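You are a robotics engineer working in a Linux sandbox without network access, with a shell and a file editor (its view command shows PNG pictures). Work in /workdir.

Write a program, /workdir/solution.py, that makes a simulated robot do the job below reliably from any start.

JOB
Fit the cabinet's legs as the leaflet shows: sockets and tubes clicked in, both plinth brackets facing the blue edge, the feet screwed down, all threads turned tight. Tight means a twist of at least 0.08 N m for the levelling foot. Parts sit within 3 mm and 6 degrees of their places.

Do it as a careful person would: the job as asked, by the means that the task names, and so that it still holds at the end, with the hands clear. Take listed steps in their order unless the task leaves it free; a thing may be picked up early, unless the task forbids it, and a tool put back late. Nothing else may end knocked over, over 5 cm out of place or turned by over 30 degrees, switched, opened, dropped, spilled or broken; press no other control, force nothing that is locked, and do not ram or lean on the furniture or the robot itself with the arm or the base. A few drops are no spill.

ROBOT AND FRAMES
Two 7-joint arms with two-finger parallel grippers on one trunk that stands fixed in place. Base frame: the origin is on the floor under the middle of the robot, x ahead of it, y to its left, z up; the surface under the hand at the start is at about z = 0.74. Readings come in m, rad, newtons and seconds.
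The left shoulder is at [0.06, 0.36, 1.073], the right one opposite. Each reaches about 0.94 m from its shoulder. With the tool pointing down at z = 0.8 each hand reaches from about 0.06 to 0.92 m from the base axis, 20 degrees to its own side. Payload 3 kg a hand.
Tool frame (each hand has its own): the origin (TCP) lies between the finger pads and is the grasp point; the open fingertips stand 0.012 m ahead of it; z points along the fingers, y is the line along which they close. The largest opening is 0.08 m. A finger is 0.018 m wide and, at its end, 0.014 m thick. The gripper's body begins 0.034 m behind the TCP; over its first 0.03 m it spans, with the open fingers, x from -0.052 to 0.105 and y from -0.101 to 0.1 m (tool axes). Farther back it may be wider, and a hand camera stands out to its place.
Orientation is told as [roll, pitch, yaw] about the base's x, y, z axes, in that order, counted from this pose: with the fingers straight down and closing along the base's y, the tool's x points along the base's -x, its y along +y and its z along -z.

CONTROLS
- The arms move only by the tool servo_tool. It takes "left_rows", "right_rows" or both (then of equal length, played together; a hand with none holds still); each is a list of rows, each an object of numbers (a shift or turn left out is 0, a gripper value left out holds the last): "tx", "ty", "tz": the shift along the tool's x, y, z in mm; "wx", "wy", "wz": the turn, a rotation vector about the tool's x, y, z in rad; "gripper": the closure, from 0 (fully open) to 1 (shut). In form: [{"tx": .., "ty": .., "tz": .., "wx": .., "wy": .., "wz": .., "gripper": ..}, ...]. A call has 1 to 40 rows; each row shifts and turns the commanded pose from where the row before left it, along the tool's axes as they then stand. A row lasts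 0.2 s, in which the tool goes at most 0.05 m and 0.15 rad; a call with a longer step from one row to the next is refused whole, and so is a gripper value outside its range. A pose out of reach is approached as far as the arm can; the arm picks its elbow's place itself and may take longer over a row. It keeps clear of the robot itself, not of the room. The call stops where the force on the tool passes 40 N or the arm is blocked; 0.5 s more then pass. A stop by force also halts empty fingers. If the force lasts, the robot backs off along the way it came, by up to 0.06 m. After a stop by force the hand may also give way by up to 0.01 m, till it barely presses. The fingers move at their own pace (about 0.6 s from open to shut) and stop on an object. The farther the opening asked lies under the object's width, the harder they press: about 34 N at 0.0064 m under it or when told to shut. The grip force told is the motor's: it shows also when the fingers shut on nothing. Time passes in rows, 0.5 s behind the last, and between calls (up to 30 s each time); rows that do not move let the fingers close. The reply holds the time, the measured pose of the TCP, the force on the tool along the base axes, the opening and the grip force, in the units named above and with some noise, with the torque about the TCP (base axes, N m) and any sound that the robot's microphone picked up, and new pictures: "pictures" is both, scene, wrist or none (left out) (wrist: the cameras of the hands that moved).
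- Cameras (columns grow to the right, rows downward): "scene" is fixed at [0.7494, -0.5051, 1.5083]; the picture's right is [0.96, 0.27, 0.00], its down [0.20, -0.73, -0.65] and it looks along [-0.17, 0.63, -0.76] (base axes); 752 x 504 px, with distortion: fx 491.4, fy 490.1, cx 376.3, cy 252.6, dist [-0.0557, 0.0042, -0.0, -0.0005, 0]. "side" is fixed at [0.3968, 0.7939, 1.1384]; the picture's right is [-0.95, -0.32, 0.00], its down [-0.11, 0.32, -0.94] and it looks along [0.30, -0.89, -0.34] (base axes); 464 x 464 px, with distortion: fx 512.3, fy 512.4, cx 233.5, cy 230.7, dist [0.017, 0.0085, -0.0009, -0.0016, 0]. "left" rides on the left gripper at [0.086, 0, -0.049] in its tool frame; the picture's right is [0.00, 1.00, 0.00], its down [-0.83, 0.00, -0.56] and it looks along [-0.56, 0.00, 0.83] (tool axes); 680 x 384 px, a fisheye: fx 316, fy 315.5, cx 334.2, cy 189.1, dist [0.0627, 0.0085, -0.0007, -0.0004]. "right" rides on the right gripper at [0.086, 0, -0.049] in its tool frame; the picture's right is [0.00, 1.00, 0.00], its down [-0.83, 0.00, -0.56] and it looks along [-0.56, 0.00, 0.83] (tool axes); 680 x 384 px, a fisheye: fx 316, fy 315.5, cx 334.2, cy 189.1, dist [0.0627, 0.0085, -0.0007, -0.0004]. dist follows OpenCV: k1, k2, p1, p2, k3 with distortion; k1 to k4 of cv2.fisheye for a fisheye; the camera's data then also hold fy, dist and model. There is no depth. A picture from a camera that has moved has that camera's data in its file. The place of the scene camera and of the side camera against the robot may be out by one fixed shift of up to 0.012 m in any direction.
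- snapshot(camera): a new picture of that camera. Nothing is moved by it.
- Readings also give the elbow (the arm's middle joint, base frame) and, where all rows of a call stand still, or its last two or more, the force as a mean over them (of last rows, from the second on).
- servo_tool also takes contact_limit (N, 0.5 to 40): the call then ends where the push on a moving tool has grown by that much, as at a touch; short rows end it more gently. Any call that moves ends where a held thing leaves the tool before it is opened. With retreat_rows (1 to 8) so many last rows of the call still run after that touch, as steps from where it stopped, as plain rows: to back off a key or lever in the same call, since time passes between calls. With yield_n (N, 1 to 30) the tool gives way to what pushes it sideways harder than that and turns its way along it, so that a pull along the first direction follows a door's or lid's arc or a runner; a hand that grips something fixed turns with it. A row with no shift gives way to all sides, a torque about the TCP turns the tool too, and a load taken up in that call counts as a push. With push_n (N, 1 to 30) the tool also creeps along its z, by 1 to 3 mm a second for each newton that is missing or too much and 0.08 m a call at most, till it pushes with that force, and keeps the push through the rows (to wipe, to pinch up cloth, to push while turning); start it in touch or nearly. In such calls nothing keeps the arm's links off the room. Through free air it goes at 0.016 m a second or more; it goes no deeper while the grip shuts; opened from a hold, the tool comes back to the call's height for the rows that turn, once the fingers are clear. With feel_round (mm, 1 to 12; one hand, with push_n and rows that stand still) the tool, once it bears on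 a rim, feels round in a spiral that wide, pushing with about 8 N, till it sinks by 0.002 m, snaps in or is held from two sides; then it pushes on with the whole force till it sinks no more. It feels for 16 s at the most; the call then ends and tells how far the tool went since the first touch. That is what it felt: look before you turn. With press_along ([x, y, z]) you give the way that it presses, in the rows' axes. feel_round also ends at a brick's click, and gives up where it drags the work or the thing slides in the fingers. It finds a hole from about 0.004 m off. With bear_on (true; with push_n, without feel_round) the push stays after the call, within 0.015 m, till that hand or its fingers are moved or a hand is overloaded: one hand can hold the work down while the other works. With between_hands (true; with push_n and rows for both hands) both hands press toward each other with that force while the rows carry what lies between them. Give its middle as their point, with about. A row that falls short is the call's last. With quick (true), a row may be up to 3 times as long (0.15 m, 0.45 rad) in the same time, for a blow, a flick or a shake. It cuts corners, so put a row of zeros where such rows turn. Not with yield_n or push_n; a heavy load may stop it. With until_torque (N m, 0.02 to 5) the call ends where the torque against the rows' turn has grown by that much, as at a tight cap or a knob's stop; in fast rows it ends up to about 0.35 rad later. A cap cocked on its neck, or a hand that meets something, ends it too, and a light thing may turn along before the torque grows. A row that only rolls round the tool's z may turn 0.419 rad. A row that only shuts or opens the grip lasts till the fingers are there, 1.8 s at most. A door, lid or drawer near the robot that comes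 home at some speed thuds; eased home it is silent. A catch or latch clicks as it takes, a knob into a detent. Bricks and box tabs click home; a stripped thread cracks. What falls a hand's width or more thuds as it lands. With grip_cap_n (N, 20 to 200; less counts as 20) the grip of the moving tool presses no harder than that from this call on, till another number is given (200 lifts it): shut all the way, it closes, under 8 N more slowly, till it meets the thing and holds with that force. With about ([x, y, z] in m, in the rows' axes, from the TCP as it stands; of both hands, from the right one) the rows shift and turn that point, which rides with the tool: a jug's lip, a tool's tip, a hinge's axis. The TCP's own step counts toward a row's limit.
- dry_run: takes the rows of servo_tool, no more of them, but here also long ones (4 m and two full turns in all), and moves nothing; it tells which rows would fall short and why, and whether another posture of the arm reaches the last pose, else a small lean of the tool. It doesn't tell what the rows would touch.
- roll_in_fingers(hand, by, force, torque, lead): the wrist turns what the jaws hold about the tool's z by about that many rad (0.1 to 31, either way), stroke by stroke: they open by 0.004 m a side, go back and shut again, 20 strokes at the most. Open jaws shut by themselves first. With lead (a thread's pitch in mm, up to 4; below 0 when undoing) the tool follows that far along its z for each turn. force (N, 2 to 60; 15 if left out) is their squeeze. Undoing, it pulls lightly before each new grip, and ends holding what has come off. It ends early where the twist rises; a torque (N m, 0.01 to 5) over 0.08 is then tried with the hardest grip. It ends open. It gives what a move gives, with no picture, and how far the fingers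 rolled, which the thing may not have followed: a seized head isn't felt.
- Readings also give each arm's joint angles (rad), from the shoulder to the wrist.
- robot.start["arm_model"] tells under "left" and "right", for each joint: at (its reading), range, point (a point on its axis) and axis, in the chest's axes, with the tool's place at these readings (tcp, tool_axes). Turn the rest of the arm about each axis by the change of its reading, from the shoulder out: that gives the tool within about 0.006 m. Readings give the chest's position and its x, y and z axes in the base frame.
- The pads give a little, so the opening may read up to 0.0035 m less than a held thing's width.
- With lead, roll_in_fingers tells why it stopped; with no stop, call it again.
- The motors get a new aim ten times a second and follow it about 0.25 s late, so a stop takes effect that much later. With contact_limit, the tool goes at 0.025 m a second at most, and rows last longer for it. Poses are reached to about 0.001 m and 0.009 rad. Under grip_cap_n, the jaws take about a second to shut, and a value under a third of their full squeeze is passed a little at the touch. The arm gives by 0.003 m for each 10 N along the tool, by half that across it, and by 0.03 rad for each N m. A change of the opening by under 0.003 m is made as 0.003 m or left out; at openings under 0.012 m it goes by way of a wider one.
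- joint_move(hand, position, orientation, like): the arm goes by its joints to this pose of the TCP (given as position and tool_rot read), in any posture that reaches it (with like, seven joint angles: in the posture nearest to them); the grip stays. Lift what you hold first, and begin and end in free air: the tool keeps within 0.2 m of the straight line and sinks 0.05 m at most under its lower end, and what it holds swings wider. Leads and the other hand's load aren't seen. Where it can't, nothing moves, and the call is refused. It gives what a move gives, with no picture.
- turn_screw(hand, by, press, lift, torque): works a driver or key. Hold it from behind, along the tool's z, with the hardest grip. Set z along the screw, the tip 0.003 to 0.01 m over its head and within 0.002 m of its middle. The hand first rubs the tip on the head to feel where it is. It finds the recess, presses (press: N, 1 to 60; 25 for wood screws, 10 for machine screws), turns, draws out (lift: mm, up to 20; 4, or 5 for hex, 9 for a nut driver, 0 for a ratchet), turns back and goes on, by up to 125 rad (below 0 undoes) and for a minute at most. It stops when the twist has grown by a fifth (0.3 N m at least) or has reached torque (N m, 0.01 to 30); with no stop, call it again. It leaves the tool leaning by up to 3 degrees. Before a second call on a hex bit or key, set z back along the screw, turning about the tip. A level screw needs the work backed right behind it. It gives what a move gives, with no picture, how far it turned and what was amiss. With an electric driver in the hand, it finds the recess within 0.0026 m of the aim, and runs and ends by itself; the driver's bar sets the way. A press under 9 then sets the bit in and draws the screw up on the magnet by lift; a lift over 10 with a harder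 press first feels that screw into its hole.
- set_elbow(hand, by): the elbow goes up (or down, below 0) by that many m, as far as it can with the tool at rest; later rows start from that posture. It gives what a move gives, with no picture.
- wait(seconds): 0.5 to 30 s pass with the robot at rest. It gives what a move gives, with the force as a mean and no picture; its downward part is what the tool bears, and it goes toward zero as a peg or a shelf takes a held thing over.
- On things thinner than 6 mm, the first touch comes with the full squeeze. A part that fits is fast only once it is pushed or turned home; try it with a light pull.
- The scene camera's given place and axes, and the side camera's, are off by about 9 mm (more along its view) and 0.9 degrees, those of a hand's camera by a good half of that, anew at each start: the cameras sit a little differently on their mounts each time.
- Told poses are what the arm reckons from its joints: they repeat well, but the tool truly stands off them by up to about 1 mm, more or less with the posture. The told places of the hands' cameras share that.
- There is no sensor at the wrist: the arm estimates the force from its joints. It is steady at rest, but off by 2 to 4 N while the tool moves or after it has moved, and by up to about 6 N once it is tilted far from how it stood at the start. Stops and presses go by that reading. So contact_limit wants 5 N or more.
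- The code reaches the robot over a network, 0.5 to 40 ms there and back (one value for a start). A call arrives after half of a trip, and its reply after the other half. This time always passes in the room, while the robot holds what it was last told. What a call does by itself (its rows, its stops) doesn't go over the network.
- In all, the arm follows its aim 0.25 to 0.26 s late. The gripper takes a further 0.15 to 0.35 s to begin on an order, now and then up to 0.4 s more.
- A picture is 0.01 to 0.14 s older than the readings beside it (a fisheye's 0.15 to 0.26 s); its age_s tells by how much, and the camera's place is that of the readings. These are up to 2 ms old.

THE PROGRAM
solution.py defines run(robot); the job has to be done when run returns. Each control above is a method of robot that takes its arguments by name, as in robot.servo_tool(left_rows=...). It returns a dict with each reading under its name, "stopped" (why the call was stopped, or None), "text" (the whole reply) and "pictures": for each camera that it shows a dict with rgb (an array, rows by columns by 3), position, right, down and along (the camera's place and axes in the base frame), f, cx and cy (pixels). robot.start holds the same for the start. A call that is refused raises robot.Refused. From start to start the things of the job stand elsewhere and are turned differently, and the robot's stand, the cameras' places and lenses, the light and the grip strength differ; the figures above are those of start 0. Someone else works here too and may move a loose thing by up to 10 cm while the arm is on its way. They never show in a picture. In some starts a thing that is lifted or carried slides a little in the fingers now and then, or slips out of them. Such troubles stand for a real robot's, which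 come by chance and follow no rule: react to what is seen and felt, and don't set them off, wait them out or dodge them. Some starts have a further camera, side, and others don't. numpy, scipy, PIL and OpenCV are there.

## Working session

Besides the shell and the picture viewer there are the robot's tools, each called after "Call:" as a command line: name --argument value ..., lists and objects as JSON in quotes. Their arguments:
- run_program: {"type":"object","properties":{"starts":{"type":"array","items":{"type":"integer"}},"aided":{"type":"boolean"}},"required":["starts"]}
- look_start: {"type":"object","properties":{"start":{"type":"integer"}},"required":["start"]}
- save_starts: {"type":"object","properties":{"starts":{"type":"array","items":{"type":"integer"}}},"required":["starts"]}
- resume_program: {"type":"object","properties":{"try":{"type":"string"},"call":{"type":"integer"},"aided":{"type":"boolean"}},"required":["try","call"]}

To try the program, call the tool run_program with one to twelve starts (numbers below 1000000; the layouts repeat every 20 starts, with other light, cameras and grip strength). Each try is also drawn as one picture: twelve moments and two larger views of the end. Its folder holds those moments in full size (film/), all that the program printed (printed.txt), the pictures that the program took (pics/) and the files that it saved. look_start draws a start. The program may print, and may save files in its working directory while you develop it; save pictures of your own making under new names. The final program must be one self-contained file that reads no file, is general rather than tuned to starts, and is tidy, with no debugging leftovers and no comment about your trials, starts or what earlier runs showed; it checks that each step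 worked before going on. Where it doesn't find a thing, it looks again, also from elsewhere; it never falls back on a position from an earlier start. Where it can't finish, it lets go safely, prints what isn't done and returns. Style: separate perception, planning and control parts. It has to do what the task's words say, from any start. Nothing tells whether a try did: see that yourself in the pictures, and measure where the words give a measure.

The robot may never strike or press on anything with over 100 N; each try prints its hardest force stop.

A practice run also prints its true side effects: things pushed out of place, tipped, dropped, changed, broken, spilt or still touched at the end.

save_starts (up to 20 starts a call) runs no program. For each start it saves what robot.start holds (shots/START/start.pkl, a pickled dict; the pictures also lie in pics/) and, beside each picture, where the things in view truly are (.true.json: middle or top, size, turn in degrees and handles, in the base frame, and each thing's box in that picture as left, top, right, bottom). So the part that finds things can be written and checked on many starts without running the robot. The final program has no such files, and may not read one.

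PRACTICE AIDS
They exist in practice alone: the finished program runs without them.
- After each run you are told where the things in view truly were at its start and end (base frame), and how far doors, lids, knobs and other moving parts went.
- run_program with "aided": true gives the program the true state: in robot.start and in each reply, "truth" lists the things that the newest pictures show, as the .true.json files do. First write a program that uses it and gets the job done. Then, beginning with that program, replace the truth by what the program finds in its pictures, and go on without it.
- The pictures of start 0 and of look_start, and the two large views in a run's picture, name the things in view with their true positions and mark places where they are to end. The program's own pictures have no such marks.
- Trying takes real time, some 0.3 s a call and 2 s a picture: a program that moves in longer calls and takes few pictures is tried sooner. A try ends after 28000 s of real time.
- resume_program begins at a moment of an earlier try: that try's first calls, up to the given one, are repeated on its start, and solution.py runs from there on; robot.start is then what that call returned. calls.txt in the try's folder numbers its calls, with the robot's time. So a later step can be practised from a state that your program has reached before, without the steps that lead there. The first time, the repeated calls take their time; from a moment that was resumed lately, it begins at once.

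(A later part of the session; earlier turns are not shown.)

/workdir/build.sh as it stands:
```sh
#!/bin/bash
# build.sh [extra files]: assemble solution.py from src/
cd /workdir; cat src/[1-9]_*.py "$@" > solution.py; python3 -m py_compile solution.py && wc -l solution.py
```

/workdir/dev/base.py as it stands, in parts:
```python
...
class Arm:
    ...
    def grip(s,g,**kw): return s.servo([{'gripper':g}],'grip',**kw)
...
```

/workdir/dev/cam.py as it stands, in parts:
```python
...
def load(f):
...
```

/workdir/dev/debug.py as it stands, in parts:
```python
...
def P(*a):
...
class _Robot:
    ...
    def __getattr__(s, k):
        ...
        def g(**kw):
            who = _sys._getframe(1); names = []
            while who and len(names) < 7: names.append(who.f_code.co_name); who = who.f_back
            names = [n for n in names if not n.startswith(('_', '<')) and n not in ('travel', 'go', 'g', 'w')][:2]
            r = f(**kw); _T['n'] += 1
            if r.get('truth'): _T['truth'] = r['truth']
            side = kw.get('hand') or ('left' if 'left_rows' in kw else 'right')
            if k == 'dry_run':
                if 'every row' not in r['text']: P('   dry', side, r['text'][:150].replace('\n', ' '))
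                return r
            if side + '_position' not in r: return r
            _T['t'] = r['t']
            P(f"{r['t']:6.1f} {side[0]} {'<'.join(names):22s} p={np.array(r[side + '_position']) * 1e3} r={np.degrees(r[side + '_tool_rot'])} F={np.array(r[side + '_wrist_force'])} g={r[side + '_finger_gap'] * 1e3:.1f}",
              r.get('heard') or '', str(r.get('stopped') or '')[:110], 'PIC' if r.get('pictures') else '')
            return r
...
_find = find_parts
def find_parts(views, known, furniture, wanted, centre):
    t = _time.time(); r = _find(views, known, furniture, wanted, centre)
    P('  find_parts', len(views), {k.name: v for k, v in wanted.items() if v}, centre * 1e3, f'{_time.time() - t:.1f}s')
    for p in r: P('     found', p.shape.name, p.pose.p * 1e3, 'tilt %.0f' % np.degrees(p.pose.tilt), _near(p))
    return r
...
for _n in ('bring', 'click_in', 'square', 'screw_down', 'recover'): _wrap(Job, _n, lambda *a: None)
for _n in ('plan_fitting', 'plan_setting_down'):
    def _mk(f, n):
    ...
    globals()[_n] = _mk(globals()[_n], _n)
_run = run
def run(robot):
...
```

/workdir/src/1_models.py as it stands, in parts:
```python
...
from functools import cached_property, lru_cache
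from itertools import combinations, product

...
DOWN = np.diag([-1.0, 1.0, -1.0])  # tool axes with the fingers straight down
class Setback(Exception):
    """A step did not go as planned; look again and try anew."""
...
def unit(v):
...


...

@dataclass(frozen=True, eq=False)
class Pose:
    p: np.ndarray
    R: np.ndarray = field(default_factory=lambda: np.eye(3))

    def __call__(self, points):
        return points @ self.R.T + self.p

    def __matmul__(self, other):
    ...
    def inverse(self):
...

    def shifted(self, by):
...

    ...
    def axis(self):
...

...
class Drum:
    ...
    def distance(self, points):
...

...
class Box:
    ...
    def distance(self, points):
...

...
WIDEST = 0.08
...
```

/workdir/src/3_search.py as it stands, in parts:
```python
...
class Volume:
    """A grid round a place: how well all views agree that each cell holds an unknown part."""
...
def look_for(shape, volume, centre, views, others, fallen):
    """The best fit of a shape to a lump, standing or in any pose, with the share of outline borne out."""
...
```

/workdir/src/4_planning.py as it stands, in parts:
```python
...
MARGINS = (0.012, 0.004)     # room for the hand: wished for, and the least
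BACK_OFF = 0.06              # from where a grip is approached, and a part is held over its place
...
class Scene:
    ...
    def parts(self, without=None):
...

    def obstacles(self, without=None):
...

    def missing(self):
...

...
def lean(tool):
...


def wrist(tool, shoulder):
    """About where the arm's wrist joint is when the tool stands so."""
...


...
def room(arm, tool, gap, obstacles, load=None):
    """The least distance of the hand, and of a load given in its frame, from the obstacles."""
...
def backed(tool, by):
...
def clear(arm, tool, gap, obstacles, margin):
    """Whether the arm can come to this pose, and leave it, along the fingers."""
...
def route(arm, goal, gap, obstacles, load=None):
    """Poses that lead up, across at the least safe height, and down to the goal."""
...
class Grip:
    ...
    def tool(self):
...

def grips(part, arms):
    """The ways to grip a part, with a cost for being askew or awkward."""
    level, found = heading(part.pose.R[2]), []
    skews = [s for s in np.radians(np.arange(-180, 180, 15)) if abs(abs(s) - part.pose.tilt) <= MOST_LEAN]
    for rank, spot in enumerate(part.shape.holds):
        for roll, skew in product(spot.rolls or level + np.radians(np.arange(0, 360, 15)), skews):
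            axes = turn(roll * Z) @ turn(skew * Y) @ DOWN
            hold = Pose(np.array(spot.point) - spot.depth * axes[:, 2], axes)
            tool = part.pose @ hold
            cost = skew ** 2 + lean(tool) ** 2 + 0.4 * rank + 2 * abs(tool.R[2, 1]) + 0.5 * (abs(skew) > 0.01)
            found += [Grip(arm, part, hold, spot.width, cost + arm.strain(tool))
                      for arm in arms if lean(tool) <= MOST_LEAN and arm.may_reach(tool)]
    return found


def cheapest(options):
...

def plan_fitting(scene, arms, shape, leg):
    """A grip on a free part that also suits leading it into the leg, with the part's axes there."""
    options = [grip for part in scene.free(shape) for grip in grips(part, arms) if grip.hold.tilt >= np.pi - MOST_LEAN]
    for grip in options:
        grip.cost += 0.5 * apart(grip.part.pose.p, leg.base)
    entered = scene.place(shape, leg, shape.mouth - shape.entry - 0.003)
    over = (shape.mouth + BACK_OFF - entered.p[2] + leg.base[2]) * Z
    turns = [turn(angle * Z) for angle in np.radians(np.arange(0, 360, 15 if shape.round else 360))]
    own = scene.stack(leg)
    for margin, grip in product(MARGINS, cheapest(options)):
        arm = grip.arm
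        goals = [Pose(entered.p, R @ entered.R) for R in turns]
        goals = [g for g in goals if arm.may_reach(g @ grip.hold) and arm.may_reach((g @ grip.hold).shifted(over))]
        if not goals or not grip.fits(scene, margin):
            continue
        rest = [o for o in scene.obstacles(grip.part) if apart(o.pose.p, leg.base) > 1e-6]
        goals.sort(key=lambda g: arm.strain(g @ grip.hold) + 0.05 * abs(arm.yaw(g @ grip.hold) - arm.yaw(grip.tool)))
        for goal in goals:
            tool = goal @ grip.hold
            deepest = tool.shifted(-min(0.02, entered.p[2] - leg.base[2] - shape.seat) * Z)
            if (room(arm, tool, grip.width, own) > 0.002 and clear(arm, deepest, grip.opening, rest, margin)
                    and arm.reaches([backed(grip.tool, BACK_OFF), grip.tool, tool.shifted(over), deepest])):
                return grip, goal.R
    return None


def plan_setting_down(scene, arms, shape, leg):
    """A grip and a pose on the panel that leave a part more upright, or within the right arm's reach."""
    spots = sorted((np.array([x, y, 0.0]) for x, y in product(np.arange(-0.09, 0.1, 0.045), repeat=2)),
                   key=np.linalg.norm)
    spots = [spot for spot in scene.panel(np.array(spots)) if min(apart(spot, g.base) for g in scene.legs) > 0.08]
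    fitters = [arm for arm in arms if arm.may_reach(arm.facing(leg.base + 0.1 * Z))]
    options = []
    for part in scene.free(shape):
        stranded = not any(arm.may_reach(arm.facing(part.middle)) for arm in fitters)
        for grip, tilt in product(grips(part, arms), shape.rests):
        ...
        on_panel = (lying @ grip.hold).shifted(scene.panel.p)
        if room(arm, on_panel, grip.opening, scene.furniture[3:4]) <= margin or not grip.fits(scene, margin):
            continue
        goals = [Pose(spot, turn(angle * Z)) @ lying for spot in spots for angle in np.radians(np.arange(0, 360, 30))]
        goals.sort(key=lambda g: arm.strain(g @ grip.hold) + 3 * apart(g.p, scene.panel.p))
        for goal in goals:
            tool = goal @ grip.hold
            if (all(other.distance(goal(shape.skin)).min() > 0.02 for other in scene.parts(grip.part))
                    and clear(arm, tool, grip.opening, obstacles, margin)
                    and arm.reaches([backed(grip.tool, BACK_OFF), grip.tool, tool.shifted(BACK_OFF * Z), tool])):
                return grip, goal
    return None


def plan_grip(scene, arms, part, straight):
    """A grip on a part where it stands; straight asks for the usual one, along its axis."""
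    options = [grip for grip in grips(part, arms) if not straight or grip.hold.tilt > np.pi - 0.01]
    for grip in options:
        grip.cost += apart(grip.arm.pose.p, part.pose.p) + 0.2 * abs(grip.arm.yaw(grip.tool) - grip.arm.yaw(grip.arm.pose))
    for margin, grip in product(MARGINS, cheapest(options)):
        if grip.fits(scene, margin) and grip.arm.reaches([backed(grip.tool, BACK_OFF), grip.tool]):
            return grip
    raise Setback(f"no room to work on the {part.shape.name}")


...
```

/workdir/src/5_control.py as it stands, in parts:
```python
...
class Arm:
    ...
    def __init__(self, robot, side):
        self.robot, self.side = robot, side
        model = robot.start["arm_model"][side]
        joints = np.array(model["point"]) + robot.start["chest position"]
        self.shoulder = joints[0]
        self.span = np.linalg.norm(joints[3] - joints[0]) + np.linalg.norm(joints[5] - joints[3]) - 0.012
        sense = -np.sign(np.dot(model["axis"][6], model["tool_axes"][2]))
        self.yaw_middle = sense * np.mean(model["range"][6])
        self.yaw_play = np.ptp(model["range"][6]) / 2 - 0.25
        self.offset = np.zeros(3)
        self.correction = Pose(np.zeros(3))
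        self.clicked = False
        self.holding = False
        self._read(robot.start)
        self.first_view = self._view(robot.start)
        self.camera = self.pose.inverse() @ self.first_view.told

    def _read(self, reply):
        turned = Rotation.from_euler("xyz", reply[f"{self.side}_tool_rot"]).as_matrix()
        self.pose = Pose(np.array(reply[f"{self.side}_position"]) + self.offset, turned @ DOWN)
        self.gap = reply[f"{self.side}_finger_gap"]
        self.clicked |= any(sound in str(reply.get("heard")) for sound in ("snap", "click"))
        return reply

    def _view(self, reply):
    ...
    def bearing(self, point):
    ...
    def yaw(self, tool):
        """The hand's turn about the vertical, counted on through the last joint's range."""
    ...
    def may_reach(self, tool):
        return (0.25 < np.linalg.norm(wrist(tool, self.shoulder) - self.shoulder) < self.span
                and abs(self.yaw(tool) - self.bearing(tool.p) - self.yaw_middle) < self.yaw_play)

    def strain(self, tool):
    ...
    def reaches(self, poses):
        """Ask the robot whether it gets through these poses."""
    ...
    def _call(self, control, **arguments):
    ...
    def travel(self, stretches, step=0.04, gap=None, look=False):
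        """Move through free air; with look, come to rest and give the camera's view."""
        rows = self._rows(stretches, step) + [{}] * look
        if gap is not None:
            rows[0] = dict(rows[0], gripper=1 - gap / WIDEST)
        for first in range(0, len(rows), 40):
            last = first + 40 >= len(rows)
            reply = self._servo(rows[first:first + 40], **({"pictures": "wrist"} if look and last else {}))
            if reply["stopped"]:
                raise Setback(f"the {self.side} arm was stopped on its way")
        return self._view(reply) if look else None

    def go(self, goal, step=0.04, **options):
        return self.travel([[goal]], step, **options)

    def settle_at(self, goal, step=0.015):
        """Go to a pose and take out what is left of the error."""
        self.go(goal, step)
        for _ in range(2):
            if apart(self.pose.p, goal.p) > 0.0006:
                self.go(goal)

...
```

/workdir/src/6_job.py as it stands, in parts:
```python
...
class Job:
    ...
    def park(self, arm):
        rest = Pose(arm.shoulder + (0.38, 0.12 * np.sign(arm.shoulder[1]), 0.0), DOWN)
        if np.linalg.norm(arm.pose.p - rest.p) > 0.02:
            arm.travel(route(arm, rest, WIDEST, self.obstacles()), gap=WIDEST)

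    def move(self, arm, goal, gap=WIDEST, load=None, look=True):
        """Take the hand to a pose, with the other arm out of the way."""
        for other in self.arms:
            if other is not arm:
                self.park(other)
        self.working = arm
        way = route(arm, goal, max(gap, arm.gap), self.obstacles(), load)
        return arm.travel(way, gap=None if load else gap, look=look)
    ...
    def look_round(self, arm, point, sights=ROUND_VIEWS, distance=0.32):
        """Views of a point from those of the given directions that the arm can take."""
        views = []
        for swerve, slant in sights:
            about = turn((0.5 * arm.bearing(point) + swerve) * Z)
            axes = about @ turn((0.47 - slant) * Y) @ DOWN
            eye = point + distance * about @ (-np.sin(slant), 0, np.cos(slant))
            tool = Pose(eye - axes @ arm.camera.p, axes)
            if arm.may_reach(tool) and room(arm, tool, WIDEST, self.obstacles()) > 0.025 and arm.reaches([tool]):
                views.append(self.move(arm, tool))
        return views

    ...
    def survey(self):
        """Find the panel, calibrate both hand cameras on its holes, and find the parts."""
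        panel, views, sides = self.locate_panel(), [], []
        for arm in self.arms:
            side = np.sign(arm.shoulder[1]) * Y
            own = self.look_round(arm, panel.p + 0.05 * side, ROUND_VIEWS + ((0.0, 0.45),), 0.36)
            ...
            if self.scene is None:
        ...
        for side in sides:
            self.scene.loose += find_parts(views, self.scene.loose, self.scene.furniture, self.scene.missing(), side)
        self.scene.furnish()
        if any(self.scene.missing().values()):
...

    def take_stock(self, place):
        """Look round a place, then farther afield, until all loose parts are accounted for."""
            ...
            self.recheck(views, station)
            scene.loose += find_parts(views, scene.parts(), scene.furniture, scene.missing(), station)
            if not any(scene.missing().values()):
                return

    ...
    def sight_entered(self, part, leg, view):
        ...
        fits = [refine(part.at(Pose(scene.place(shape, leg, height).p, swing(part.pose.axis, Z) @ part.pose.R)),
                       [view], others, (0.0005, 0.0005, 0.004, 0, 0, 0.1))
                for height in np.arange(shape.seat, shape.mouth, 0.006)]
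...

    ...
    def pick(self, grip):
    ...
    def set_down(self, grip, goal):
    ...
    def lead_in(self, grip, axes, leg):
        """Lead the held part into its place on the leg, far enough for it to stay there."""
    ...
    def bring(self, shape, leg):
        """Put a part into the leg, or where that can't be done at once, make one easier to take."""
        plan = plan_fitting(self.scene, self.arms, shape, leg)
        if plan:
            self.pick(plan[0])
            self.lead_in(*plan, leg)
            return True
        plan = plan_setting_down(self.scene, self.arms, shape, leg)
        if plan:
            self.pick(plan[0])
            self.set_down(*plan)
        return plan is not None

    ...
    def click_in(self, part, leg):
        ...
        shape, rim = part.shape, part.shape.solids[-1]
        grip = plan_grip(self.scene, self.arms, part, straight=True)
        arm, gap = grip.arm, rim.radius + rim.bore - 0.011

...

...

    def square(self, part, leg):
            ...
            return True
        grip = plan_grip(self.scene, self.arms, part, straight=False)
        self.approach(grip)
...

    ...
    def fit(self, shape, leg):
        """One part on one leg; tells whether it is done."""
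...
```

```bash
cd /workdir && ls runs/012_start0 && wc -l runs/012_start0/log.txt && grep -v "^   dry" runs/012_start0/log.txt | cut -c1-190 | head -150
```

```text
calls.txt
film
film.png
log.txt
pics
printed.txt
solution.py
3804 runs/012_start0/log.txt
   3.2 r park<move              p=[ 439.5 -481.  1072.9] r=[0.1 0.2 0.1] F=[ 0.6 -0.2 -0.7] g=79.9   
   6.1 l move<look_round        p=[ 685.1  101.5 1052. ] r=[  0.1  21.4 -11.4] F=[ 1.1 -0.6  0.2] g=79.9   PIC
   8.9 l move<look_round        p=[ 502.3  138.4 1001.4] r=[  0.1 -19.2 -11.5] F=[ 0.8 -0.3  2.6] g=79.9   PIC
  12.4 l move<look_round        p=[ 598.4   12.2 1030.4] r=[ 0.2 -7.2 57.1] F=[ 0.3 -1.   0.5] g=79.9   PIC
  17.2 l move<look_round        p=[ 641.9  215.7 1030.4] r=[  0.3  -7.7 -80.1] F=[ 0.7 -1.5  0.3] g=79.9   PIC
  20.5 l move<look_round        p=[ 589.3  120.6 1043.6] r=[  0.2   1.3 -11.6] F=[-0.9 -0.6  0.5] g=79.9   PIC
  23.0 l move<look_round        p=[ 688.2  305.6 1031.1] r=[-0.1 21.4 -2.5] F=[ 0.  -1.4  0.6] g=79.9   PIC
  25.7 l move<look_round        p=[512.9 313.8 988.6] r=[ -0.3 -19.1  -2.7] F=[ 0.4  1.1 -1.4] g=79.9   PIC
  29.3 l move<look_round        p=[ 618.4  214.1 1012.8] r=[ 0.  -7.4 66.3] F=[-0.8 -0.2  0.5] g=79.9   PIC
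  34.2 l move<look_round        p=[ 629.   400.1 1014.6] r=[  0.   -7.4 -71.6] F=[-0.9 -0.5  0.2] g=79.9   PIC
  calibrate 9 [-3.5  7.   0.2] [-0.2 -0.5  0.4] [665.   48.7 775.6] [  0.    0.  179.9]
  37.8 l park<move              p=[ 439.9  479.5 1073.5] r=[0.1 0.  0. ] F=[ 0.5 -0.5  1.9] g=79.9   
  41.7 r move<look_round        p=[ 510.1  -44.  1007.9] r=[ -0.2 -18.9  15.4] F=[-3.5 -0.8  0.8] g=79.9   PIC
  45.3 r move<look_round        p=[ 653.1 -113.7 1035.8] r=[ 0.1 -7.8 84.1] F=[-0.3  0.7  1.6] g=79.9   PIC
  50.2 r move<look_round        p=[ 598.1   89.2 1035.5] r=[ -0.4  -7.8 -53.3] F=[ 0.9 -0.5  1.7] g=79.9   PIC
  53.5 r move<look_round        p=[ 594.6  -21.  1049.5] r=[ 0.3  1.1 15.2] F=[ 0.9 -0.7  0.3] g=79.9   PIC
  56.0 r move<look_round        p=[ 693.  -198.2 1038.8] r=[-0.1 21.   7.4] F=[ 0.3 -0.8  1.6] g=79.9   PIC
  58.6 r move<look_round        p=[ 518.8 -220.   994.9] r=[  0.3 -18.9   7.1] F=[-0.3 -0.4  1.4] g=79.9   PIC
  62.2 r move<look_round        p=[ 640.8 -299.7 1019.8] r=[ 0.1 -7.2 76.1] F=[-0.4  0.5  1.6] g=79.9   PIC
  66.9 r move<look_round        p=[ 616.4 -112.5 1019.9] r=[ -0.2  -7.7 -61.3] F=[-1.3 -2.   0.1] g=79.9   PIC
  calibrate 8 [-1.3 -3.7 -1.7] [-0.3  0.3 -0.1] [667.4  50.6 775.3] [  0.   0. 180.]
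  find_parts 17 {'socket': 4, 'tube': 4, 'bracket': 2, 'foot': 4} [665.  298.7 775.6] 51.9s
     found socket [630.2 261.9 759.6] tilt 0 true-fit [-0.2  1.1 -0.1] tilt 0 yaw -90.0
     found socket [540.2 262.  759.7] tilt 0 true-fit [-0.2  1.  -0.2] tilt 0 yaw -90.0
     found socket [630.3 351.9 759.9] tilt 0 true-fit [-0.3  1.1 -0.4] tilt 0 yaw -90.0
     found socket [540.4 352.  759.8] tilt 0 true-fit [-0.4  1.  -0.3] tilt 0 yaw -90.0
     found tube [715.1 261.8 757.9] tilt 0 true-fit [-0.1  1.2  0.1] tilt 0 yaw -90.0
     found tube [715.3 351.7 758. ] tilt 0 true-fit [-0.3  1.3  0. ] tilt 0 yaw -90.0
     found bracket [790.2 306.5 758.1] tilt 0 true-fit [-2.2  1.5 -0.1] tilt 0 yaw -90.0
     found tube [948.7  48.1 815.9] tilt 82 true-fit [-224.2 -162.5  -14.7] tilt 0 yaw -90.0
  find_parts 17 {'tube': 1, 'bracket': 1, 'foot': 4} [ 665.  -201.3  775.6] 12.5s
     found foot [ 539.9 -164.2  757.2] tilt 0 true-fit [0.1 1.2 0.6] tilt 0 yaw -90.0
     found foot [ 629.7 -164.1  757.5] tilt 0 true-fit [0.3 1.1 0.3] tilt 0 yaw -90.0
     found foot [ 539.8 -253.7  757.3] tilt 0 true-fit [0.2 0.7 0.5] tilt 0 yaw -90.0
     found foot [ 629.6 -254.   757.5] tilt 0 true-fit [0.4 1.  0.3] tilt 0 yaw -90.0
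     found tube [ 714.4 -164.2  757.8] tilt 0 true-fit [0.6 1.2 0.2] tilt 0 yaw -90.0
     found bracket [ 789.4 -209.3  758.2] tilt 0 true-fit [-1.4  1.3 -0.2] tilt 0 yaw -90.0
  plan_fitting 17.8s ('right', array([540.2, 262. , 759.7]), 'tilt 0 lean 0 skew 0 w 40')
 102.1 r move<approach          p=[543.5 264.2 855.4] r=[-0.1 -0.4 50.3] F=[-0.4 -0.7  1.3] g=62.0   PIC
     sight_part socket d=[-0.8  1.1  0. ] rot=[ 0.  0. -1.] sup=0.99 true-fit [ 0.6 -0.  -0.2] tilt 0 yaw -90.0
 103.2 r settle_at<approach     p=[542.1 265.  839.7] r=[ 0.2  0.  49.4] F=[ 0.4 -0.4  0.7] g=62.0   
 105.9 r creep<approach         p=[541.6 265.4 794.9] r=[-0.1  0.1 49.1] F=[-1.  -1.1  1.7] g=62.0   
 107.5 r close_on<pick          p=[541.7 265.3 794.8] r=[ 0.   0.1 49.1] F=[-1.  -1.1  1.7] g=39.9   
 111.0 r move<carry             p=[756.9 -49.7 871.5] r=[-0.3  0.1 44.4] F=[-0.3 -0.7  1.4] g=39.9   PIC
     sight_hold socket d=[ 0.1  0.9 -0.1] rot=[-0.2  0.2 -0. ] sup=0.96 true-fit [0.2 0.  0.2] tilt 0 yaw -95.0
     sight_leg hole d=[0.1 1.2 0. ] rot=[0. 0. 0.] sup=1.00 [754.8 -50.2 775.6]
 112.6 r settle_at<lead_in      p=[757.7 -47.1 815.1] r=[ 0.2  0.  44.9] F=[-0.1  0.6  2.4] g=39.9   
 113.5 r settle_at<lead_in      p=[756.6 -48.2 814.8] r=[-0.2  0.2 44.4] F=[0.6 0.3 3.2] g=39.9   
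 121.0 r feel_in<lead_in        p=[758.3 -47.4 802.8] r=[-0.4  0.7 44.3] F=[ 1.   0.5 -0.2] g=39.9  stopped in row 3 (right hand): it sank and bears again, or is held from two sides; the com
 121.9 r set_gap<let_go         p=[758.2 -47.5 802.7] r=[-0.4  0.7 44.3] F=[-0.9 -0.5  0.5] g=61.9   
 123.4 r let_go<lead_in         p=[758.5 -47.1 862.5] r=[-0.4  0.7 44.3] F=[-0.4 -0.7 -0.6] g=61.9   PIC
     sight_entered socket d=[0.5 0.1 0.8] rot=[ 0.  -0.   0.1] sup=0.47 true-fit [0.7 0.1 4.1] tilt 2 yaw -95.0
     sight_entered socket d=[-0.2  0.1 -0.5] rot=[-0.  0. -3.] sup=0.93 true-fit [ 1.3  0.2 -0.6] tilt 2 yaw -95.0
     entered socket over seat [-0.2  0.1  5.5] yaw 116.6 true-fit [ 1.3  0.2 -0.6] tilt 2 yaw -95.0
 124.8 r move<click_in          p=[756.9 -48.2 848.5] r=[-0.2  0.  46.2] F=[0.6 0.7 2.8] g=24.9   
 125.9 r settle_at<click_in     p=[757.1 -48.5 830.8] r=[ 0.5  0.2 46.2] F=[-0.9  0.2  1.6] g=24.9   
 128.4 r push<click_in          p=[756.7 -49.6 824.8] r=[ 0.2  0.  46.6] F=[-4.4 -1.6 29.9] g=25.2 snap  
 129.9 r click_in<fit           p=[754.4 -49.9 848.8] r=[ 0.6  1.  46.1] F=[-1.6  0.1  0.3] g=62.2   PIC
     sight_entered socket d=[ 0.3 -0.2 -0.1] rot=[ 0.  -0.   0.3] sup=0.98 true-fit [ 0.8 -0.6  1. ] tilt 1 yaw -95.0
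     sight_entered socket d=[ 0.1 -0.4 -2.3] rot=[-0.   0.  -0.8] sup=0.36 true-fit [ 1.1 -0.4 -2.8] tilt 1 yaw -95.0
     entered socket over seat [ 0.3 -0.2 -0.1] yaw 116.9 true-fit [ 0.8 -0.6  1. ] tilt 1 yaw -95.0
== fit socket leg 3 True calls 52 t 129.9
  plan_fitting 133.4s ('left', array([540.4, 352. , 759.8]), 'tilt 0 lean 30 skew 30 w 40')
 140.8 r park<move              p=[ 442.7 -478.6 1072.1] r=[0.1 0.2 0.3] F=[-0.2 -0.6  2.9] g=79.9   
 144.8 l move<approach          p=[509.  355.9 846.2] r=[  0.  -29.8  -6.1] F=[-1.  -1.1  1.3] g=62.0   PIC
     sight_part socket d=[ 0.7 -0.5  0. ] rot=[ 0.   0.  -1.6] sup=0.83 true-fit [-1.1  1.4 -0.3] tilt 0 yaw -90.0
 145.9 l settle_at<approach     p=[517.1 354.6 832.8] r=[  0.2 -30.2  -7.5] F=[ 0.6 -0.9  1.1] g=62.0   
 148.4 l creep<approach         p=[540.1 351.4 794.3] r=[  0.  -29.8  -7.9] F=[-0.1  0.9  2. ] g=62.0   
 149.5 l close_on<pick          p=[539.9 351.8 794.5] r=[ -0.5 -29.9  -7.7] F=[0.  0.2 2.2] g=39.5   
 153.2 l move<carry             p=[574.1 -50.5 869. ] r=[ -0.3 -29.8 -45.1] F=[ 0.7 -1.5 -0.3] g=39.5   PIC
     sight_hold socket d=[-0.3 -0.4  0.8] rot=[-0.4 -0.1  0.3] sup=0.89 true-fit [-0.6  0.6 -0.6] tilt 0 yaw -127.0
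     sight_leg hole d=[ 1.6 -0.9  0. ] rot=[0. 0. 0.] sup=1.00 [576.3 -52.  775.6]
 154.8 l settle_at<lead_in      p=[575.4 -51.5 814.1] r=[ -0.3 -29.8 -45.1] F=[-0.2 -0.4  3. ] g=39.5   
 164.1 l feel_in<lead_in        p=[574.4 -50.7 802.6] r=[  0.6 -30.1 -45.4] F=[-0.3 -1.1  3.1] g=39.5  stopped in row 3 (left hand): it sank and bears again, or is held from two sides; the c
 165.6 l set_gap<let_go         p=[574.4 -50.7 802.6] r=[  0.6 -30.1 -45.4] F=[-0.9 -2.3  1.8] g=62.4   
 167.1 l let_go<lead_in         p=[552.9 -29.1 854.7] r=[  0.6 -30.1 -45.4] F=[-0.7 -0.3  1.4] g=62.4   PIC
     sight_entered socket d=[-0.4  0.2  0.5] rot=[0.  0.  0.1] sup=0.27 true-fit [-0.9  0.8  4.4] tilt 1 yaw -126.0
     sight_entered socket d=[-1.2 -0.  -1.4] rot=[0.  0.  3.1] sup=0.61 true-fit [-0.2  1.   0.3] tilt 1 yaw -126.0
     entered socket over seat [-1.2 -0.   4.6] yaw 63.5 true-fit [-0.2  1.   0.3] tilt 1 yaw -126.0
!! SETBACK click_in no room to work on the socket
 168.9 l set_gap<recover        p=[553.  -29.2 854.6] r=[  0.6 -30.1 -45.4] F=[-0.7 -0.3  1.5] g=77.6   
 171.2 l creep<recover          p=[538.6 -15.8 888.8] r=[  0.6 -30.1 -45.4] F=[ 0.9 -1.1 -0.8] g=77.6   
  find_parts 0 {} [552.9 -29.1 775.6] 0.0s
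!! SETBACK click_in no room to work on the socket
 172.5 l set_gap<recover        p=[538.5 -15.9 888.8] r=[  0.6 -30.1 -45.4] F=[ 0.8 -1.  -0.9] g=77.6   
 174.8 l creep<recover          p=[524.1  -1.7 923.6] r=[  0.6 -30.1 -45.4] F=[ 0.1 -0.5  0.5] g=77.6   
  find_parts 0 {} [538.6 -15.8 775.6] 0.0s
!! SETBACK click_in no room to work on the socket
 176.0 l set_gap<recover        p=[524.2  -1.7 923.5] r=[  0.6 -30.1 -45.4] F=[ 0.  -0.4  0.5] g=77.6   
 178.3 l creep<recover          p=[510.3  12.5 958.5] r=[  0.6 -30.1 -45.4] F=[-0.2 -0.6 -1.3] g=77.6   
  find_parts 0 {} [524.1  -1.7 775.6] 0.0s
 179.7 l park<move              p=[ 509.9   12.6 1025.9] r=[  0.6 -30.1 -45.4] F=[-2.5  1.1  1. ] g=77.6   
 185.6 r move<click_in          p=[580.5 -48.6 958.7] r=[ 3.6 -1.7 69. ] F=[ 0.3  0.4 -0.1] g=25.3  stopped in row 18 (right hand): the force on the tool passed its limit at 41 N (the readin
!! SETBACK click_in the right arm was stopped on its way
 186.5 r set_gap<recover        p=[582.  -49.9 958.4] r=[ 3.  -1.6 68.7] F=[-0.7 -0.5  1.3] g=45.4   
 188.2 r creep<recover          p=[582.2 -51.3 974.6] r=[ 2.3 -1.8 68.7] F=[-0.2 -0.2  0.2] g=45.4  stopped in row 6 (right hand): the force on the tool changed by as much as was asked (hand
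 188.9 l park<move              p=[ 506.1   17.9 1031.2] r=[  0.8 -30.3 -45.9] F=[-0.4  0.6  1.1] g=77.6   
 190.9 r move<look_round        p=[ 585.1  -49.3 1016.6] r=[ 4.7  0.5 58. ] F=[-0.4 -0.5 -0.2] g=79.9  stopped in row 8 (right hand): the force on the tool passed its limit at 48 N (the read
!! SETBACK recover the right arm was stopped on its way
 191.7 r set_gap<recover        p=[ 584.8  -51.4 1016.8] r=[ 5.1  1.6 56.7] F=[-0.3 -0.7  1.6] g=79.9   
 193.9 r creep<recover          p=[ 588.7  -51.6 1056.2] r=[ 5.1  1.7 56.8] F=[-1.1 -0.4  0.5] g=79.9   
 194.7 l park<move              p=[ 524.9   34.6 1032.2] r=[ -1.  -30.5 -43.3] F=[1.9 0.  0.5] g=77.6   
 196.2 r move<look_round        p=[ 592.5  -48.1 1056.9] r=[ 5.9  7.3 44.6] F=[ 0.  -0.7 -0.1] g=79.9  stopped in row 5 (left hand): the force on the tool passed its limit at 50 N (the readi
!! SETBACK recover the right arm was stopped on its way
 196.9 r set_gap<recover        p=[ 591.9  -49.4 1056.1] r=[ 6.   8.  43.6] F=[ 0.5 -0.7  0.4] g=79.9   
 199.2 r creep<recover          p=[ 598.7  -48.1 1096. ] r=[ 5.9  8.  43.6] F=[-0.5  0.7  0.8] g=79.9   
 199.9 l park<move              p=[ 545.4   51.8 1030.3] r=[ -3.2 -31.  -41.1] F=[0.4 0.9 1.1] g=77.6   
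 201.4 r move<look_round        p=[ 616.   -44.5 1095.9] r=[ 2.8 17.8 22.6] F=[ 0.  -1.3  0.7] g=79.9   PIC
 202.2 l park<move              p=[ 545.4   51.8 1030.3] r=[ -3.2 -31.  -41.1] F=[-0.8 -0.2 -0.9] g=77.6   
 205.1 r move<look_round        p=[463.5 -83.4 980.1] r=[  0.  -18.8  15.6] F=[-1.4 -1.5  1.6] g=79.9   PIC
 205.8 l park<move              p=[ 545.4   51.8 1030.3] r=[ -3.2 -31.  -41.1] F=[ 1.2 -1.8  2.3] g=77.6   
 209.3 r move<look_round        p=[ 584.  -138.5 1003.2] r=[-0.1 -7.5 83.8] F=[-0.5 -1.   1.8] g=79.9   PIC
     recheck foot d=[-0.6 -0.1  0.6] rot=[0. 0. 0.] sup=0.68 true-fit [ 0.7  1.3 -0.1] tilt 0 yaw -90.0
     recheck foot d=[-0.6 -0.1  0.5] rot=[ 0.  0. -0.] sup=0.66 true-fit [ 0.9  1.2 -0.2] tilt 0 yaw -90.0
     recheck tube d=[-0.7  0.  -0.5] rot=[ 0.   0.  -3.1] sup=0.81 true-fit [1.3 1.1 0.8] tilt 0 yaw -90.0
     recheck socket d=[-1.6  0.1  0.3] rot=[0.  0.  0.4] sup=0.92 true-fit [1.4 0.9 0. ] tilt 1 yaw -126.0
  find_parts 3 {} [590.1 -49.9 775.6] 0.0s
 210.4 l park<move              p=[ 545.4   51.8 1030.3] r=[ -3.2 -31.  -41.1] F=[ 0.  -1.4  2.1] g=77.6   
 212.7 r move<click_in          p=[578.1 -49.9 847.2] r=[ 0.  -0.1 83. ] F=[-1.  -0.5  1.7] g=25.3   
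 213.8 r settle_at<click_in     p=[579.  -49.8 831. ] r=[ 0.  0. 83.] F=[-1.7 -0.6  2.4] g=25.3   
 216.3 r push<click_in          p=[578.9 -49.2 823.5] r=[ 0.   0.7 83. ] F=[-2.  -0.2 29.7] g=25.3 snap  
 217.8 r click_in<fit           p=[577.5 -51.3 853.6] r=[ 0.3  1.1 82.9] F=[ 1.5 -1.5 -0.8] g=62.4   PIC
     sight_entered socket d=[0.  0.5 0. ] rot=[-0.  -0.  -1.6] sup=0.25 true-fit [-1.3  1.5 -0.1] tilt 0 yaw -126.0
     sight_entered socket d=[-1.7 -0.1 -2.5] rot=[0. 0. 0.] sup=0.18 true-fit [ 0.4  2.1 -3.7] tilt 0 yaw -126.0
!! SETBACK click_in the socket is not seen on leg 1
 218.8 r set_gap<recover        p=[577.5 -51.3 853.6] r=[ 0.3  1.1 82.9] F=[ 1.5 -1.5 -0.9] g=77.4   
 221.1 r creep<recover          p=[578.1 -50.9 893.8] r=[ 0.3  1.1 82.9] F=[ 0.2 -1.9 -0.7] g=77.4   
 221.8 l park<move              p=[ 545.3   52.3 1029.9] r=[ -3.2 -30.9 -41.1] F=[-0.2 -0.3 -0.3] g=77.6   
 225.3 r move<look_round        p=[ 590.1  -42.7 1020.8] r=[ 4.4 11.2 35.7] F=[-0.9  0.3  1.4] g=77.4  stopped in row 16 (right hand): the force on the tool passed its limit at 49 N (the rea
!! SETBACK recover the right arm was stopped on its way
 226.1 r set_gap<recover        p=[ 590.9  -44.9 1020.7] r=[ 4.3 12.1 34.5] F=[-1.4  0.1  0.2] g=77.4   
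 228.4 r creep<recover          p=[ 599.9  -42.4 1059.5] r=[ 4.4 12.1 34.6] F=[-1.5 -1.6 -1.2] g=77.4   
 229.1 l park<move              p=[ 562.5   64.5 1026.4] r=[ -6.6 -31.5 -37.2] F=[1.4 1.2 1.1] g=77.6   
 232.0 r move<look_round        p=[461.4 -79.1 980.9] r=[  0.  -18.8  15.5] F=[ 0.5 -1.4  1.9] g=77.4   PIC
 232.7 l park<move              p=[ 562.4   64.3 1026.5] r=[ -6.4 -31.5 -37.4] F=[-0.7  1.1  1. ] g=77.6   
 236.2 r move<look_round        p=[ 580.9 -131.8 1002.9] r=[-0.1 -7.4 84.2] F=[ 0.1 -1.6  1. ] g=77.4   PIC
     recheck foot d=[-0.5  1.3 -0.3] rot=[ 0.  0. -0.] sup=0.77 true-fit [1.2 0.  0.2] tilt 0 yaw -90.0
     recheck foot d=[-0.1  1.3 -0.9] rot=[0. 0. 0.] sup=0.69 true-fit [ 1.  -0.   0.7] tilt 0 yaw -90.0
     recheck tube d=[-0.1  1.  -0.5] rot=[ 0.   0.  -1.6] sup=0.98 true-fit [1.4 0.1 1.3] tilt 0 yaw -90.0
     recheck socket d=[-3.   1.2  0.3] rot=[-0.  -0.  -4.1] sup=1.00 true-fit [ 1.7  0.3 -0.4] tilt 0 yaw -126.0
  find_parts 2 {} [587.7 -44.5 775.6] 0.0s
 237.4 l park<move              p=[ 562.4   64.4 1026.5] r=[ -6.4 -31.5 -37.4] F=[ 0.5 -0.3  2.4] g=77.6   
 239.9 r move<click_in          p=[578.6 -50.4 841.7] r=[ 0.2  0.  77.2] F=[1.1 0.4 0.6] g=25.1   
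 241.0 r settle_at<click_in     p=[579.  -50.7 827. ] r=[ 0.1  0.1 77.7] F=[ 0.6 -0.7  2.1] g=25.1   
 241.9 r settle_at<click_in     p=[578.6 -49.9 827. ] r=[-0.3 -0.2 77.2] F=[ 0.  -1.4  1.6] g=25.1   
 244.4 r push<click_in          p=[578.8 -50.1 823.4] r=[ 0.  -0.2 77.4] F=[-2.1 -4.  30.5] g=25.2   
 245.9 r click_in<fit           p=[577.  -51.1 853. ] r=[ 0.2  0.5 77.4] F=[ 0.1 -0.3 -0.4] g=62.2   PIC
     sight_entered socket d=[-0.3  0.4  0.4] rot=[-0.  -0.  -1.6] sup=0.28 true-fit [-2.   1.6  0.4] tilt 0 yaw -126.0
     sight_entered socket d=[-0.9  0.1 -2. ] rot=[-0. -0. -0.] sup=0.17 true-fit [-1.4  1.9 -3.1] tilt 0 yaw -126.0
!! SETBACK click_in the socket is not seen on leg 1
```

```bash
cd /workdir && python3 - <<'E'
import pickle,numpy as np
np.set_printoptions(precision=3,suppress=True,linewidth=170)
s=pickle.load(open('shots/0/start.pkl','rb'))
print([k for k in s])
for side in ('left','right'):
    m=s['arm_model'][side]
    for k,v in m.items(): print(side,k,np.array(v))
E
```

```text
['stopped', 'text', 't', 'left_position', 'left_tool_rot', 'left_wrist_force', 'left_moment', 'left_finger_gap', 'left_finger_force', 'left_joint angles', 'left_elbow', 'right_position', 'right_tool_rot', 'right_wrist_force', 'right_moment', 'right_finger_gap', 'right_finger_force', 'right_joint angles', 'right_elbow', 'chest position', 'chest axes', 'pictures', 'arm_model']
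left at [ 0.142 -0.249  0.145  2.28   0.04   1.109  0.265]
left range [[-2.862  2.862]
 [-1.728  1.728]
 [-2.862  2.862]
 [ 0.105  3.037]
 [-2.862  2.862]
 [-0.576  3.124]
 [-3.648  2.077]]
left point [[ 0.06   0.36   0.   ]
 [ 0.06   0.36   0.   ]
 [-0.017  0.371  0.306]
 [ 0.059  0.348  0.326]
 [ 0.426  0.245  0.229]
 [ 0.426  0.245  0.229]
 [ 0.511  0.222  0.122]]
left axis [[ 0.     0.    -1.   ]
 [ 0.141  0.99   0.   ]
 [ 0.244 -0.035 -0.969]
 [ 0.279  0.96   0.036]
 [-0.864  0.234  0.446]
 [ 0.262  0.965  0.   ]
 [ 0.    -0.     1.   ]]
left slides [False False False False False False False]
left tcp [0.511 0.222 0.022]
left tool_axes [[-1. -0.  0.]
 [-0.  1.  0.]
 [-0.  0. -1.]]
right at [ 0.293  0.047  0.087  2.179 -0.006  0.912  0.383]
right range [[-2.862  2.862]
 [-1.728  1.728]
 [-2.862  2.862]
 [ 0.105  3.037]
 [-2.862  2.862]
 [-0.576  3.124]
 [-3.648  2.077]]
right point [[ 0.06  -0.36   0.   ]
 [ 0.06  -0.36   0.   ]
 [ 0.074 -0.356  0.316]
 [ 0.151 -0.325  0.312]
 [ 0.48  -0.193  0.143]
 [ 0.48  -0.193  0.143]
 [ 0.562 -0.16   0.036]]
right axis [[ 0.     0.     1.   ]
 [-0.289  0.957  0.   ]
 [ 0.045  0.014  0.999]
 [-0.371  0.929  0.004]
 [ 0.735  0.296 -0.61 ]
 [-0.374  0.927 -0.001]
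 [ 0.003  0.    -1.   ]]
right slides [False False False False False False False]
right tcp [ 0.562 -0.16  -0.064]
right tool_axes [[-1.    -0.001 -0.003]
 [-0.001  1.     0.   ]
 [ 0.003  0.    -1.   ]]
```

```bash
cd /workdir && python3 - <<'E'
import re
def sub(f, a, b, n=1):
    s=open(f).read(); assert s.count(a)>=1, (f,a); open(f,'w').write(s.replace(a,b) if n==0 else s.replace(a,b,n))
sub('src/1_models.py','from itertools import combinations, product','from itertools import combinations, islice, product')

# search
s=open('src/3_search.py').read()
s=s[:s.index('def find_parts')]+'''def supported(part, things):
    """Whether a part lies on some of these things without being inside any."""
    return abs(min(thing.distance(part.points).min() for thing in things)) < 0.005


def find_parts(views, known, furniture, wanted, centre, fallen):
    """Standing or fallen parts near a place beyond the known ones; wanted counts the missing ones."""
    found, wanted = [], dict(wanted)
    for pale in (False, True):
        if not any(count for shape, count in wanted.items() if shape.pale == pale):
            continue
        volume = Volume(views, known + found, centre, pale)
        lumps = [lump for lump in volume.lumps(30) if all(thing.distance(lump) > -0.01 for thing in furniture)]
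        for lump in lumps[:4 if fallen else 24]:
            if any(part.distance(lump) < 0.010 or np.linalg.norm(part.middle - lump) < 0.02 for part in found):
                continue
            fits = [look_for(shape, volume, lump, views, known + found + furniture, fallen)
                    for shape, count in wanted.items() if count and shape.pale == pale]
            part, support = max(fits, key=lambda fit: fit[1], default=(None, 0.0))
            if support > 0.55 and all(other.distance(part.points).min() > -0.004 for other in known + found):
                found.append(part)
                wanted[part.shape] -= 1
    return found
'''
s=s.replace('''def supported(part, things):
    """Whether a part lies on some of these things without being inside any."""
    return abs(min(thing.distance(part.points).min() for thing in things)) < 0.005


''','')
open('src/3_search.py','w').write(s)

# planning
f='src/4_planning.py'
sub(f,'''def grips(part, arms):''','''@dataclass
class Plan:
    grip: Grip
    goal: Pose = None    # of the part
    stops: tuple = ()    # poses that the tool has to reach after the grip


def grips(part, arms):''')
sub(f,'''def plan_fitting(scene, arms, shape, leg):
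    """A grip on a free part that also suits leading it into the leg, with the part's axes there."""''','''def fitting_plans(scene, arms, shape, leg):
    """Grips on free parts that also suit leading them into the leg, the best first."""''')
sub(f,'''            if (room(arm, tool, grip.width, own) > 0.002 and clear(arm, deepest, grip.opening, rest, margin)
                    and arm.reaches([backed(grip.tool, BACK_OFF), grip.tool, tool.shifted(over), deepest])):
                return grip, goal.R
    return None
''','''            if room(arm, tool, grip.width, own) > 0.002 and clear(arm, deepest, grip.opening, rest, margin):
                yield Plan(grip, goal, (tool.shifted(over), deepest))
                break
''')
sub(f,'''def plan_setting_down(scene, arms, shape, leg):
    """A grip and a pose on the panel that leave a part more upright, or within the right arm's reach."""''','''def setting_down_plans(scene, arms, shape, leg):
    """Grips and poses on the panel that leave a part more upright, or within the right arm's reach."""''')
sub(f,'''                    and clear(arm, tool, grip.opening, obstacles, margin)
                    and arm.reaches([backed(grip.tool, BACK_OFF), grip.tool, tool.shifted(BACK_OFF * Z), tool])):
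                return grip, goal
    return None
''','''                    and clear(arm, tool, grip.opening, obstacles, margin)):
                yield Plan(grip, goal, (tool.shifted(BACK_OFF * Z), tool))
                break
''')
sub(f,'''def plan_grip(scene, arms, part, straight):
    """A grip on a part where it stands; straight asks for the usual one, along its axis."""''','''def working_plans(scene, arms, part, straight):
    """Grips on a part where it stands; straight asks for those along its axis."""''')
sub(f,'''    for margin, grip in product(MARGINS, cheapest(options)):
        if grip.fits(scene, margin) and grip.arm.reaches([backed(grip.tool, BACK_OFF), grip.tool]):
            return grip
    raise Setback(f"no room to work on the {part.shape.name}")
''','''    return (Plan(grip) for margin, grip in product(MARGINS, cheapest(options)) if grip.fits(scene, margin))
''')

# control
f='src/5_control.py'
sub(f,'''        self.span = np.linalg.norm(joints[3] - joints[0]) + np.linalg.norm(joints[5] - joints[3]) - 0.012
''','''        self.upper, self.fore = np.linalg.norm(joints[3] - joints[0]), np.linalg.norm(joints[5] - joints[3])
        self.span = self.upper + self.fore - 0.012
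        self.crook = np.arccos(abs(unit(joints[5] - joints[3]) @ model["axis"][4]))
        self.first_joints = [float(angle) for angle in model["at"]]
''')
sub(f,'''        self.gap = reply[f"{self.side}_finger_gap"]
''','''        self.gap = reply[f"{self.side}_finger_gap"]
        self.joints = reply[f"{self.side}_joint angles"]
''')
sub(f,'''        return (0.25 < np.linalg.norm(wrist(tool, self.shoulder) - self.shoulder) < self.span
                and abs(self.yaw(tool) - self.bearing(tool.p) - self.yaw_middle) < self.yaw_play)
''','''        """Whether the arm takes this pose with its elbow up and its wrist bent the usual way."""
        out = wrist(tool, self.shoulder) - self.shoulder
        length = np.linalg.norm(out)
        if not 0.25 < length < self.span:
            return False
        slope = (np.arcsin(out[2] / length) - self.crook
                 - np.arccos((self.fore ** 2 + length ** 2 - self.upper ** 2) / (2 * self.fore * length)))
        under = np.sin(slope) * unit(out * (1, 1, 0)) - np.cos(slope) * Z
        return tool.axis @ under > 0.08 and abs(self.yaw(tool) - self.bearing(tool.p) - self.yaw_middle) < self.yaw_play
''')
sub(f,'''                raise Setback(f"the {self.side} arm was stopped on its way")
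        return self._view(reply) if look else None
''','''                raise Setback(f"the {self.side} arm was stopped on its way")
        miss = stretches[-1][-1].inverse() @ self.pose
        if np.linalg.norm(miss.p) > 0.012 or Rotation.from_matrix(miss.R).magnitude() > 0.08:
            raise Setback(f"the {self.side} arm fell short of its goal")
        return self._view(reply) if look else None

    def unwind(self, goal):
        """Go to a pose by the joints, into the posture nearest to the first one."""
        orientation = Rotation.from_matrix(goal.R @ DOWN).as_euler("xyz")
        self._call(self.robot.joint_move, hand=self.side, position=(goal.p - self.offset).tolist(),
                   orientation=orientation.tolist(), like=self.first_joints)
''')

# job
f='src/6_job.py'
sub(f,'''        if np.linalg.norm(arm.pose.p - rest.p) > 0.02:
            arm.travel(route(arm, rest, WIDEST, self.obstacles()), gap=WIDEST)

    def move(self, arm, goal, gap=WIDEST, load=None, look=True):
        """Take the hand to a pose, with the other arm out of the way."""
        for other in self.arms:
            if other is not arm:
                self.park(other)
        self.working = arm
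''','''        if np.linalg.norm(arm.pose.p - rest.p) < 0.02:
            return
        self.working = arm
        try:
            arm.travel(route(arm, rest, WIDEST, self.obstacles()), gap=WIDEST)
        except Setback:
            if arm.pose.p[2] < rest.p[2] - 0.07:
                raise
            arm.unwind(rest)

    def make_way(self, arm):
        for other in self.arms:
            if other is not arm:
                self.park(other)
        self.working = arm

    def choose(self, plans):
        """The first of the plans whose poses the robot says that it reaches, or None."""
        for plan in islice(plans, 15):
            self.make_way(plan.grip.arm)
            if plan.grip.arm.reaches([backed(plan.grip.tool, BACK_OFF), plan.grip.tool, *plan.stops]):
                return plan
        return None

    def grip_for_work(self, part, straight):
        plan = self.choose(working_plans(self.scene, self.arms, part, straight))
        if plan is None:
            raise Setback(f"no room to work on the {part.shape.name}")
        return plan.grip

    def move(self, arm, goal, gap=WIDEST, load=None, look=True):
        """Take the hand to a pose, with the other arm out of the way."""
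        self.make_way(arm)
''')
sub(f,'''        views = []
        for swerve, slant in sights:''','''        views = []
        self.make_way(arm)
        for swerve, slant in sights:''')
sub(f,'''            self.scene.loose += find_parts(views, self.scene.loose, self.scene.furniture, self.scene.missing(), side)
''','''            self.search(views, side, fallen=False)
''')
sub(f,'''    def take_stock(self, place):''','''    def search(self, views, place, fallen):
        scene = self.scene
        scene.loose += find_parts(views, scene.parts(), scene.furniture, scene.missing(), place, fallen)

    def take_stock(self, place):''')
sub(f,'''            scene.loose += find_parts(views, scene.parts(), scene.furniture, scene.missing(), station)
''','''            for fallen in (False, True):
                self.search(views, station, fallen)
''')
sub(f,'''[view], others, (0.0005, 0.0005, 0.004, 0, 0, 0.1))''','''[view], others, (0.002, 0.002, 0.004, 0, 0, 0.1), windows=(10, 5, 3, 2))''')
sub(f,'''        plan = plan_fitting(self.scene, self.arms, shape, leg)
        if plan:
            self.pick(plan[0])
            self.lead_in(*plan, leg)
            return True
        plan = plan_setting_down(self.scene, self.arms, shape, leg)
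        if plan:
            self.pick(plan[0])
            self.set_down(*plan)
''','''        plan = self.choose(fitting_plans(self.scene, self.arms, shape, leg))
        if plan:
            self.pick(plan.grip)
            self.lead_in(plan.grip, plan.goal.R, leg)
            return True
        plan = self.choose(setting_down_plans(self.scene, self.arms, shape, leg))
        if plan:
            self.pick(plan.grip)
            self.set_down(plan.grip, plan.goal)
''')
sub(f,'plan_grip(self.scene, self.arms, part, straight=True)','self.grip_for_work(part, straight=True)',0)
sub(f,'plan_grip(self.scene, self.arms, part, straight=False)','self.grip_for_work(part, straight=False)',0)

# debug
f='dev/debug.py'
sub(f,'''g={r[side + '_finger_gap'] * 1e3:.1f}",''','''g={r[side + '_finger_gap'] * 1e3:.1f} q={np.array(r[side + '_joint angles'])[[2, 4, 5, 6]]}",''')
sub(f,'''def find_parts(views, known, furniture, wanted, centre):
    t = _time.time(); r = _find(views, known, furniture, wanted, centre)
    P('  find_parts', len(views),''','''def find_parts(views, known, furniture, wanted, centre, fallen):
    t = _time.time(); r = _find(views, known, furniture, wanted, centre, fallen)
    P('  find_parts', 'fallen' * fallen, len(views),''')
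s=open(f).read()
a=s.index("for _n in ('plan_fitting'"); b=s.index("_run = run")
s=s[:a]+'''_choose = Job.choose
def _ch(self, plans):
    t = _time.time(); r = _choose(self, plans); g = r and r.grip
    P('  plan', plans.__qualname__.split('.')[0], f'{_time.time() - t:.1f}s', g and (g.arm.side, g.part.pose.p * 1e3, 'tilt %.0f lean %.0f skew %.0f w %.0f' % (*np.degrees([g.part.pose.tilt, lean(g.tool), lean(g.hold)]), g.width * 1e3)))
    return r
Job.choose = _ch
'''+s[b:]
open(f,'w').write(s)
E
./build.sh dev/debug.py
```

```text
1527 solution.py
```

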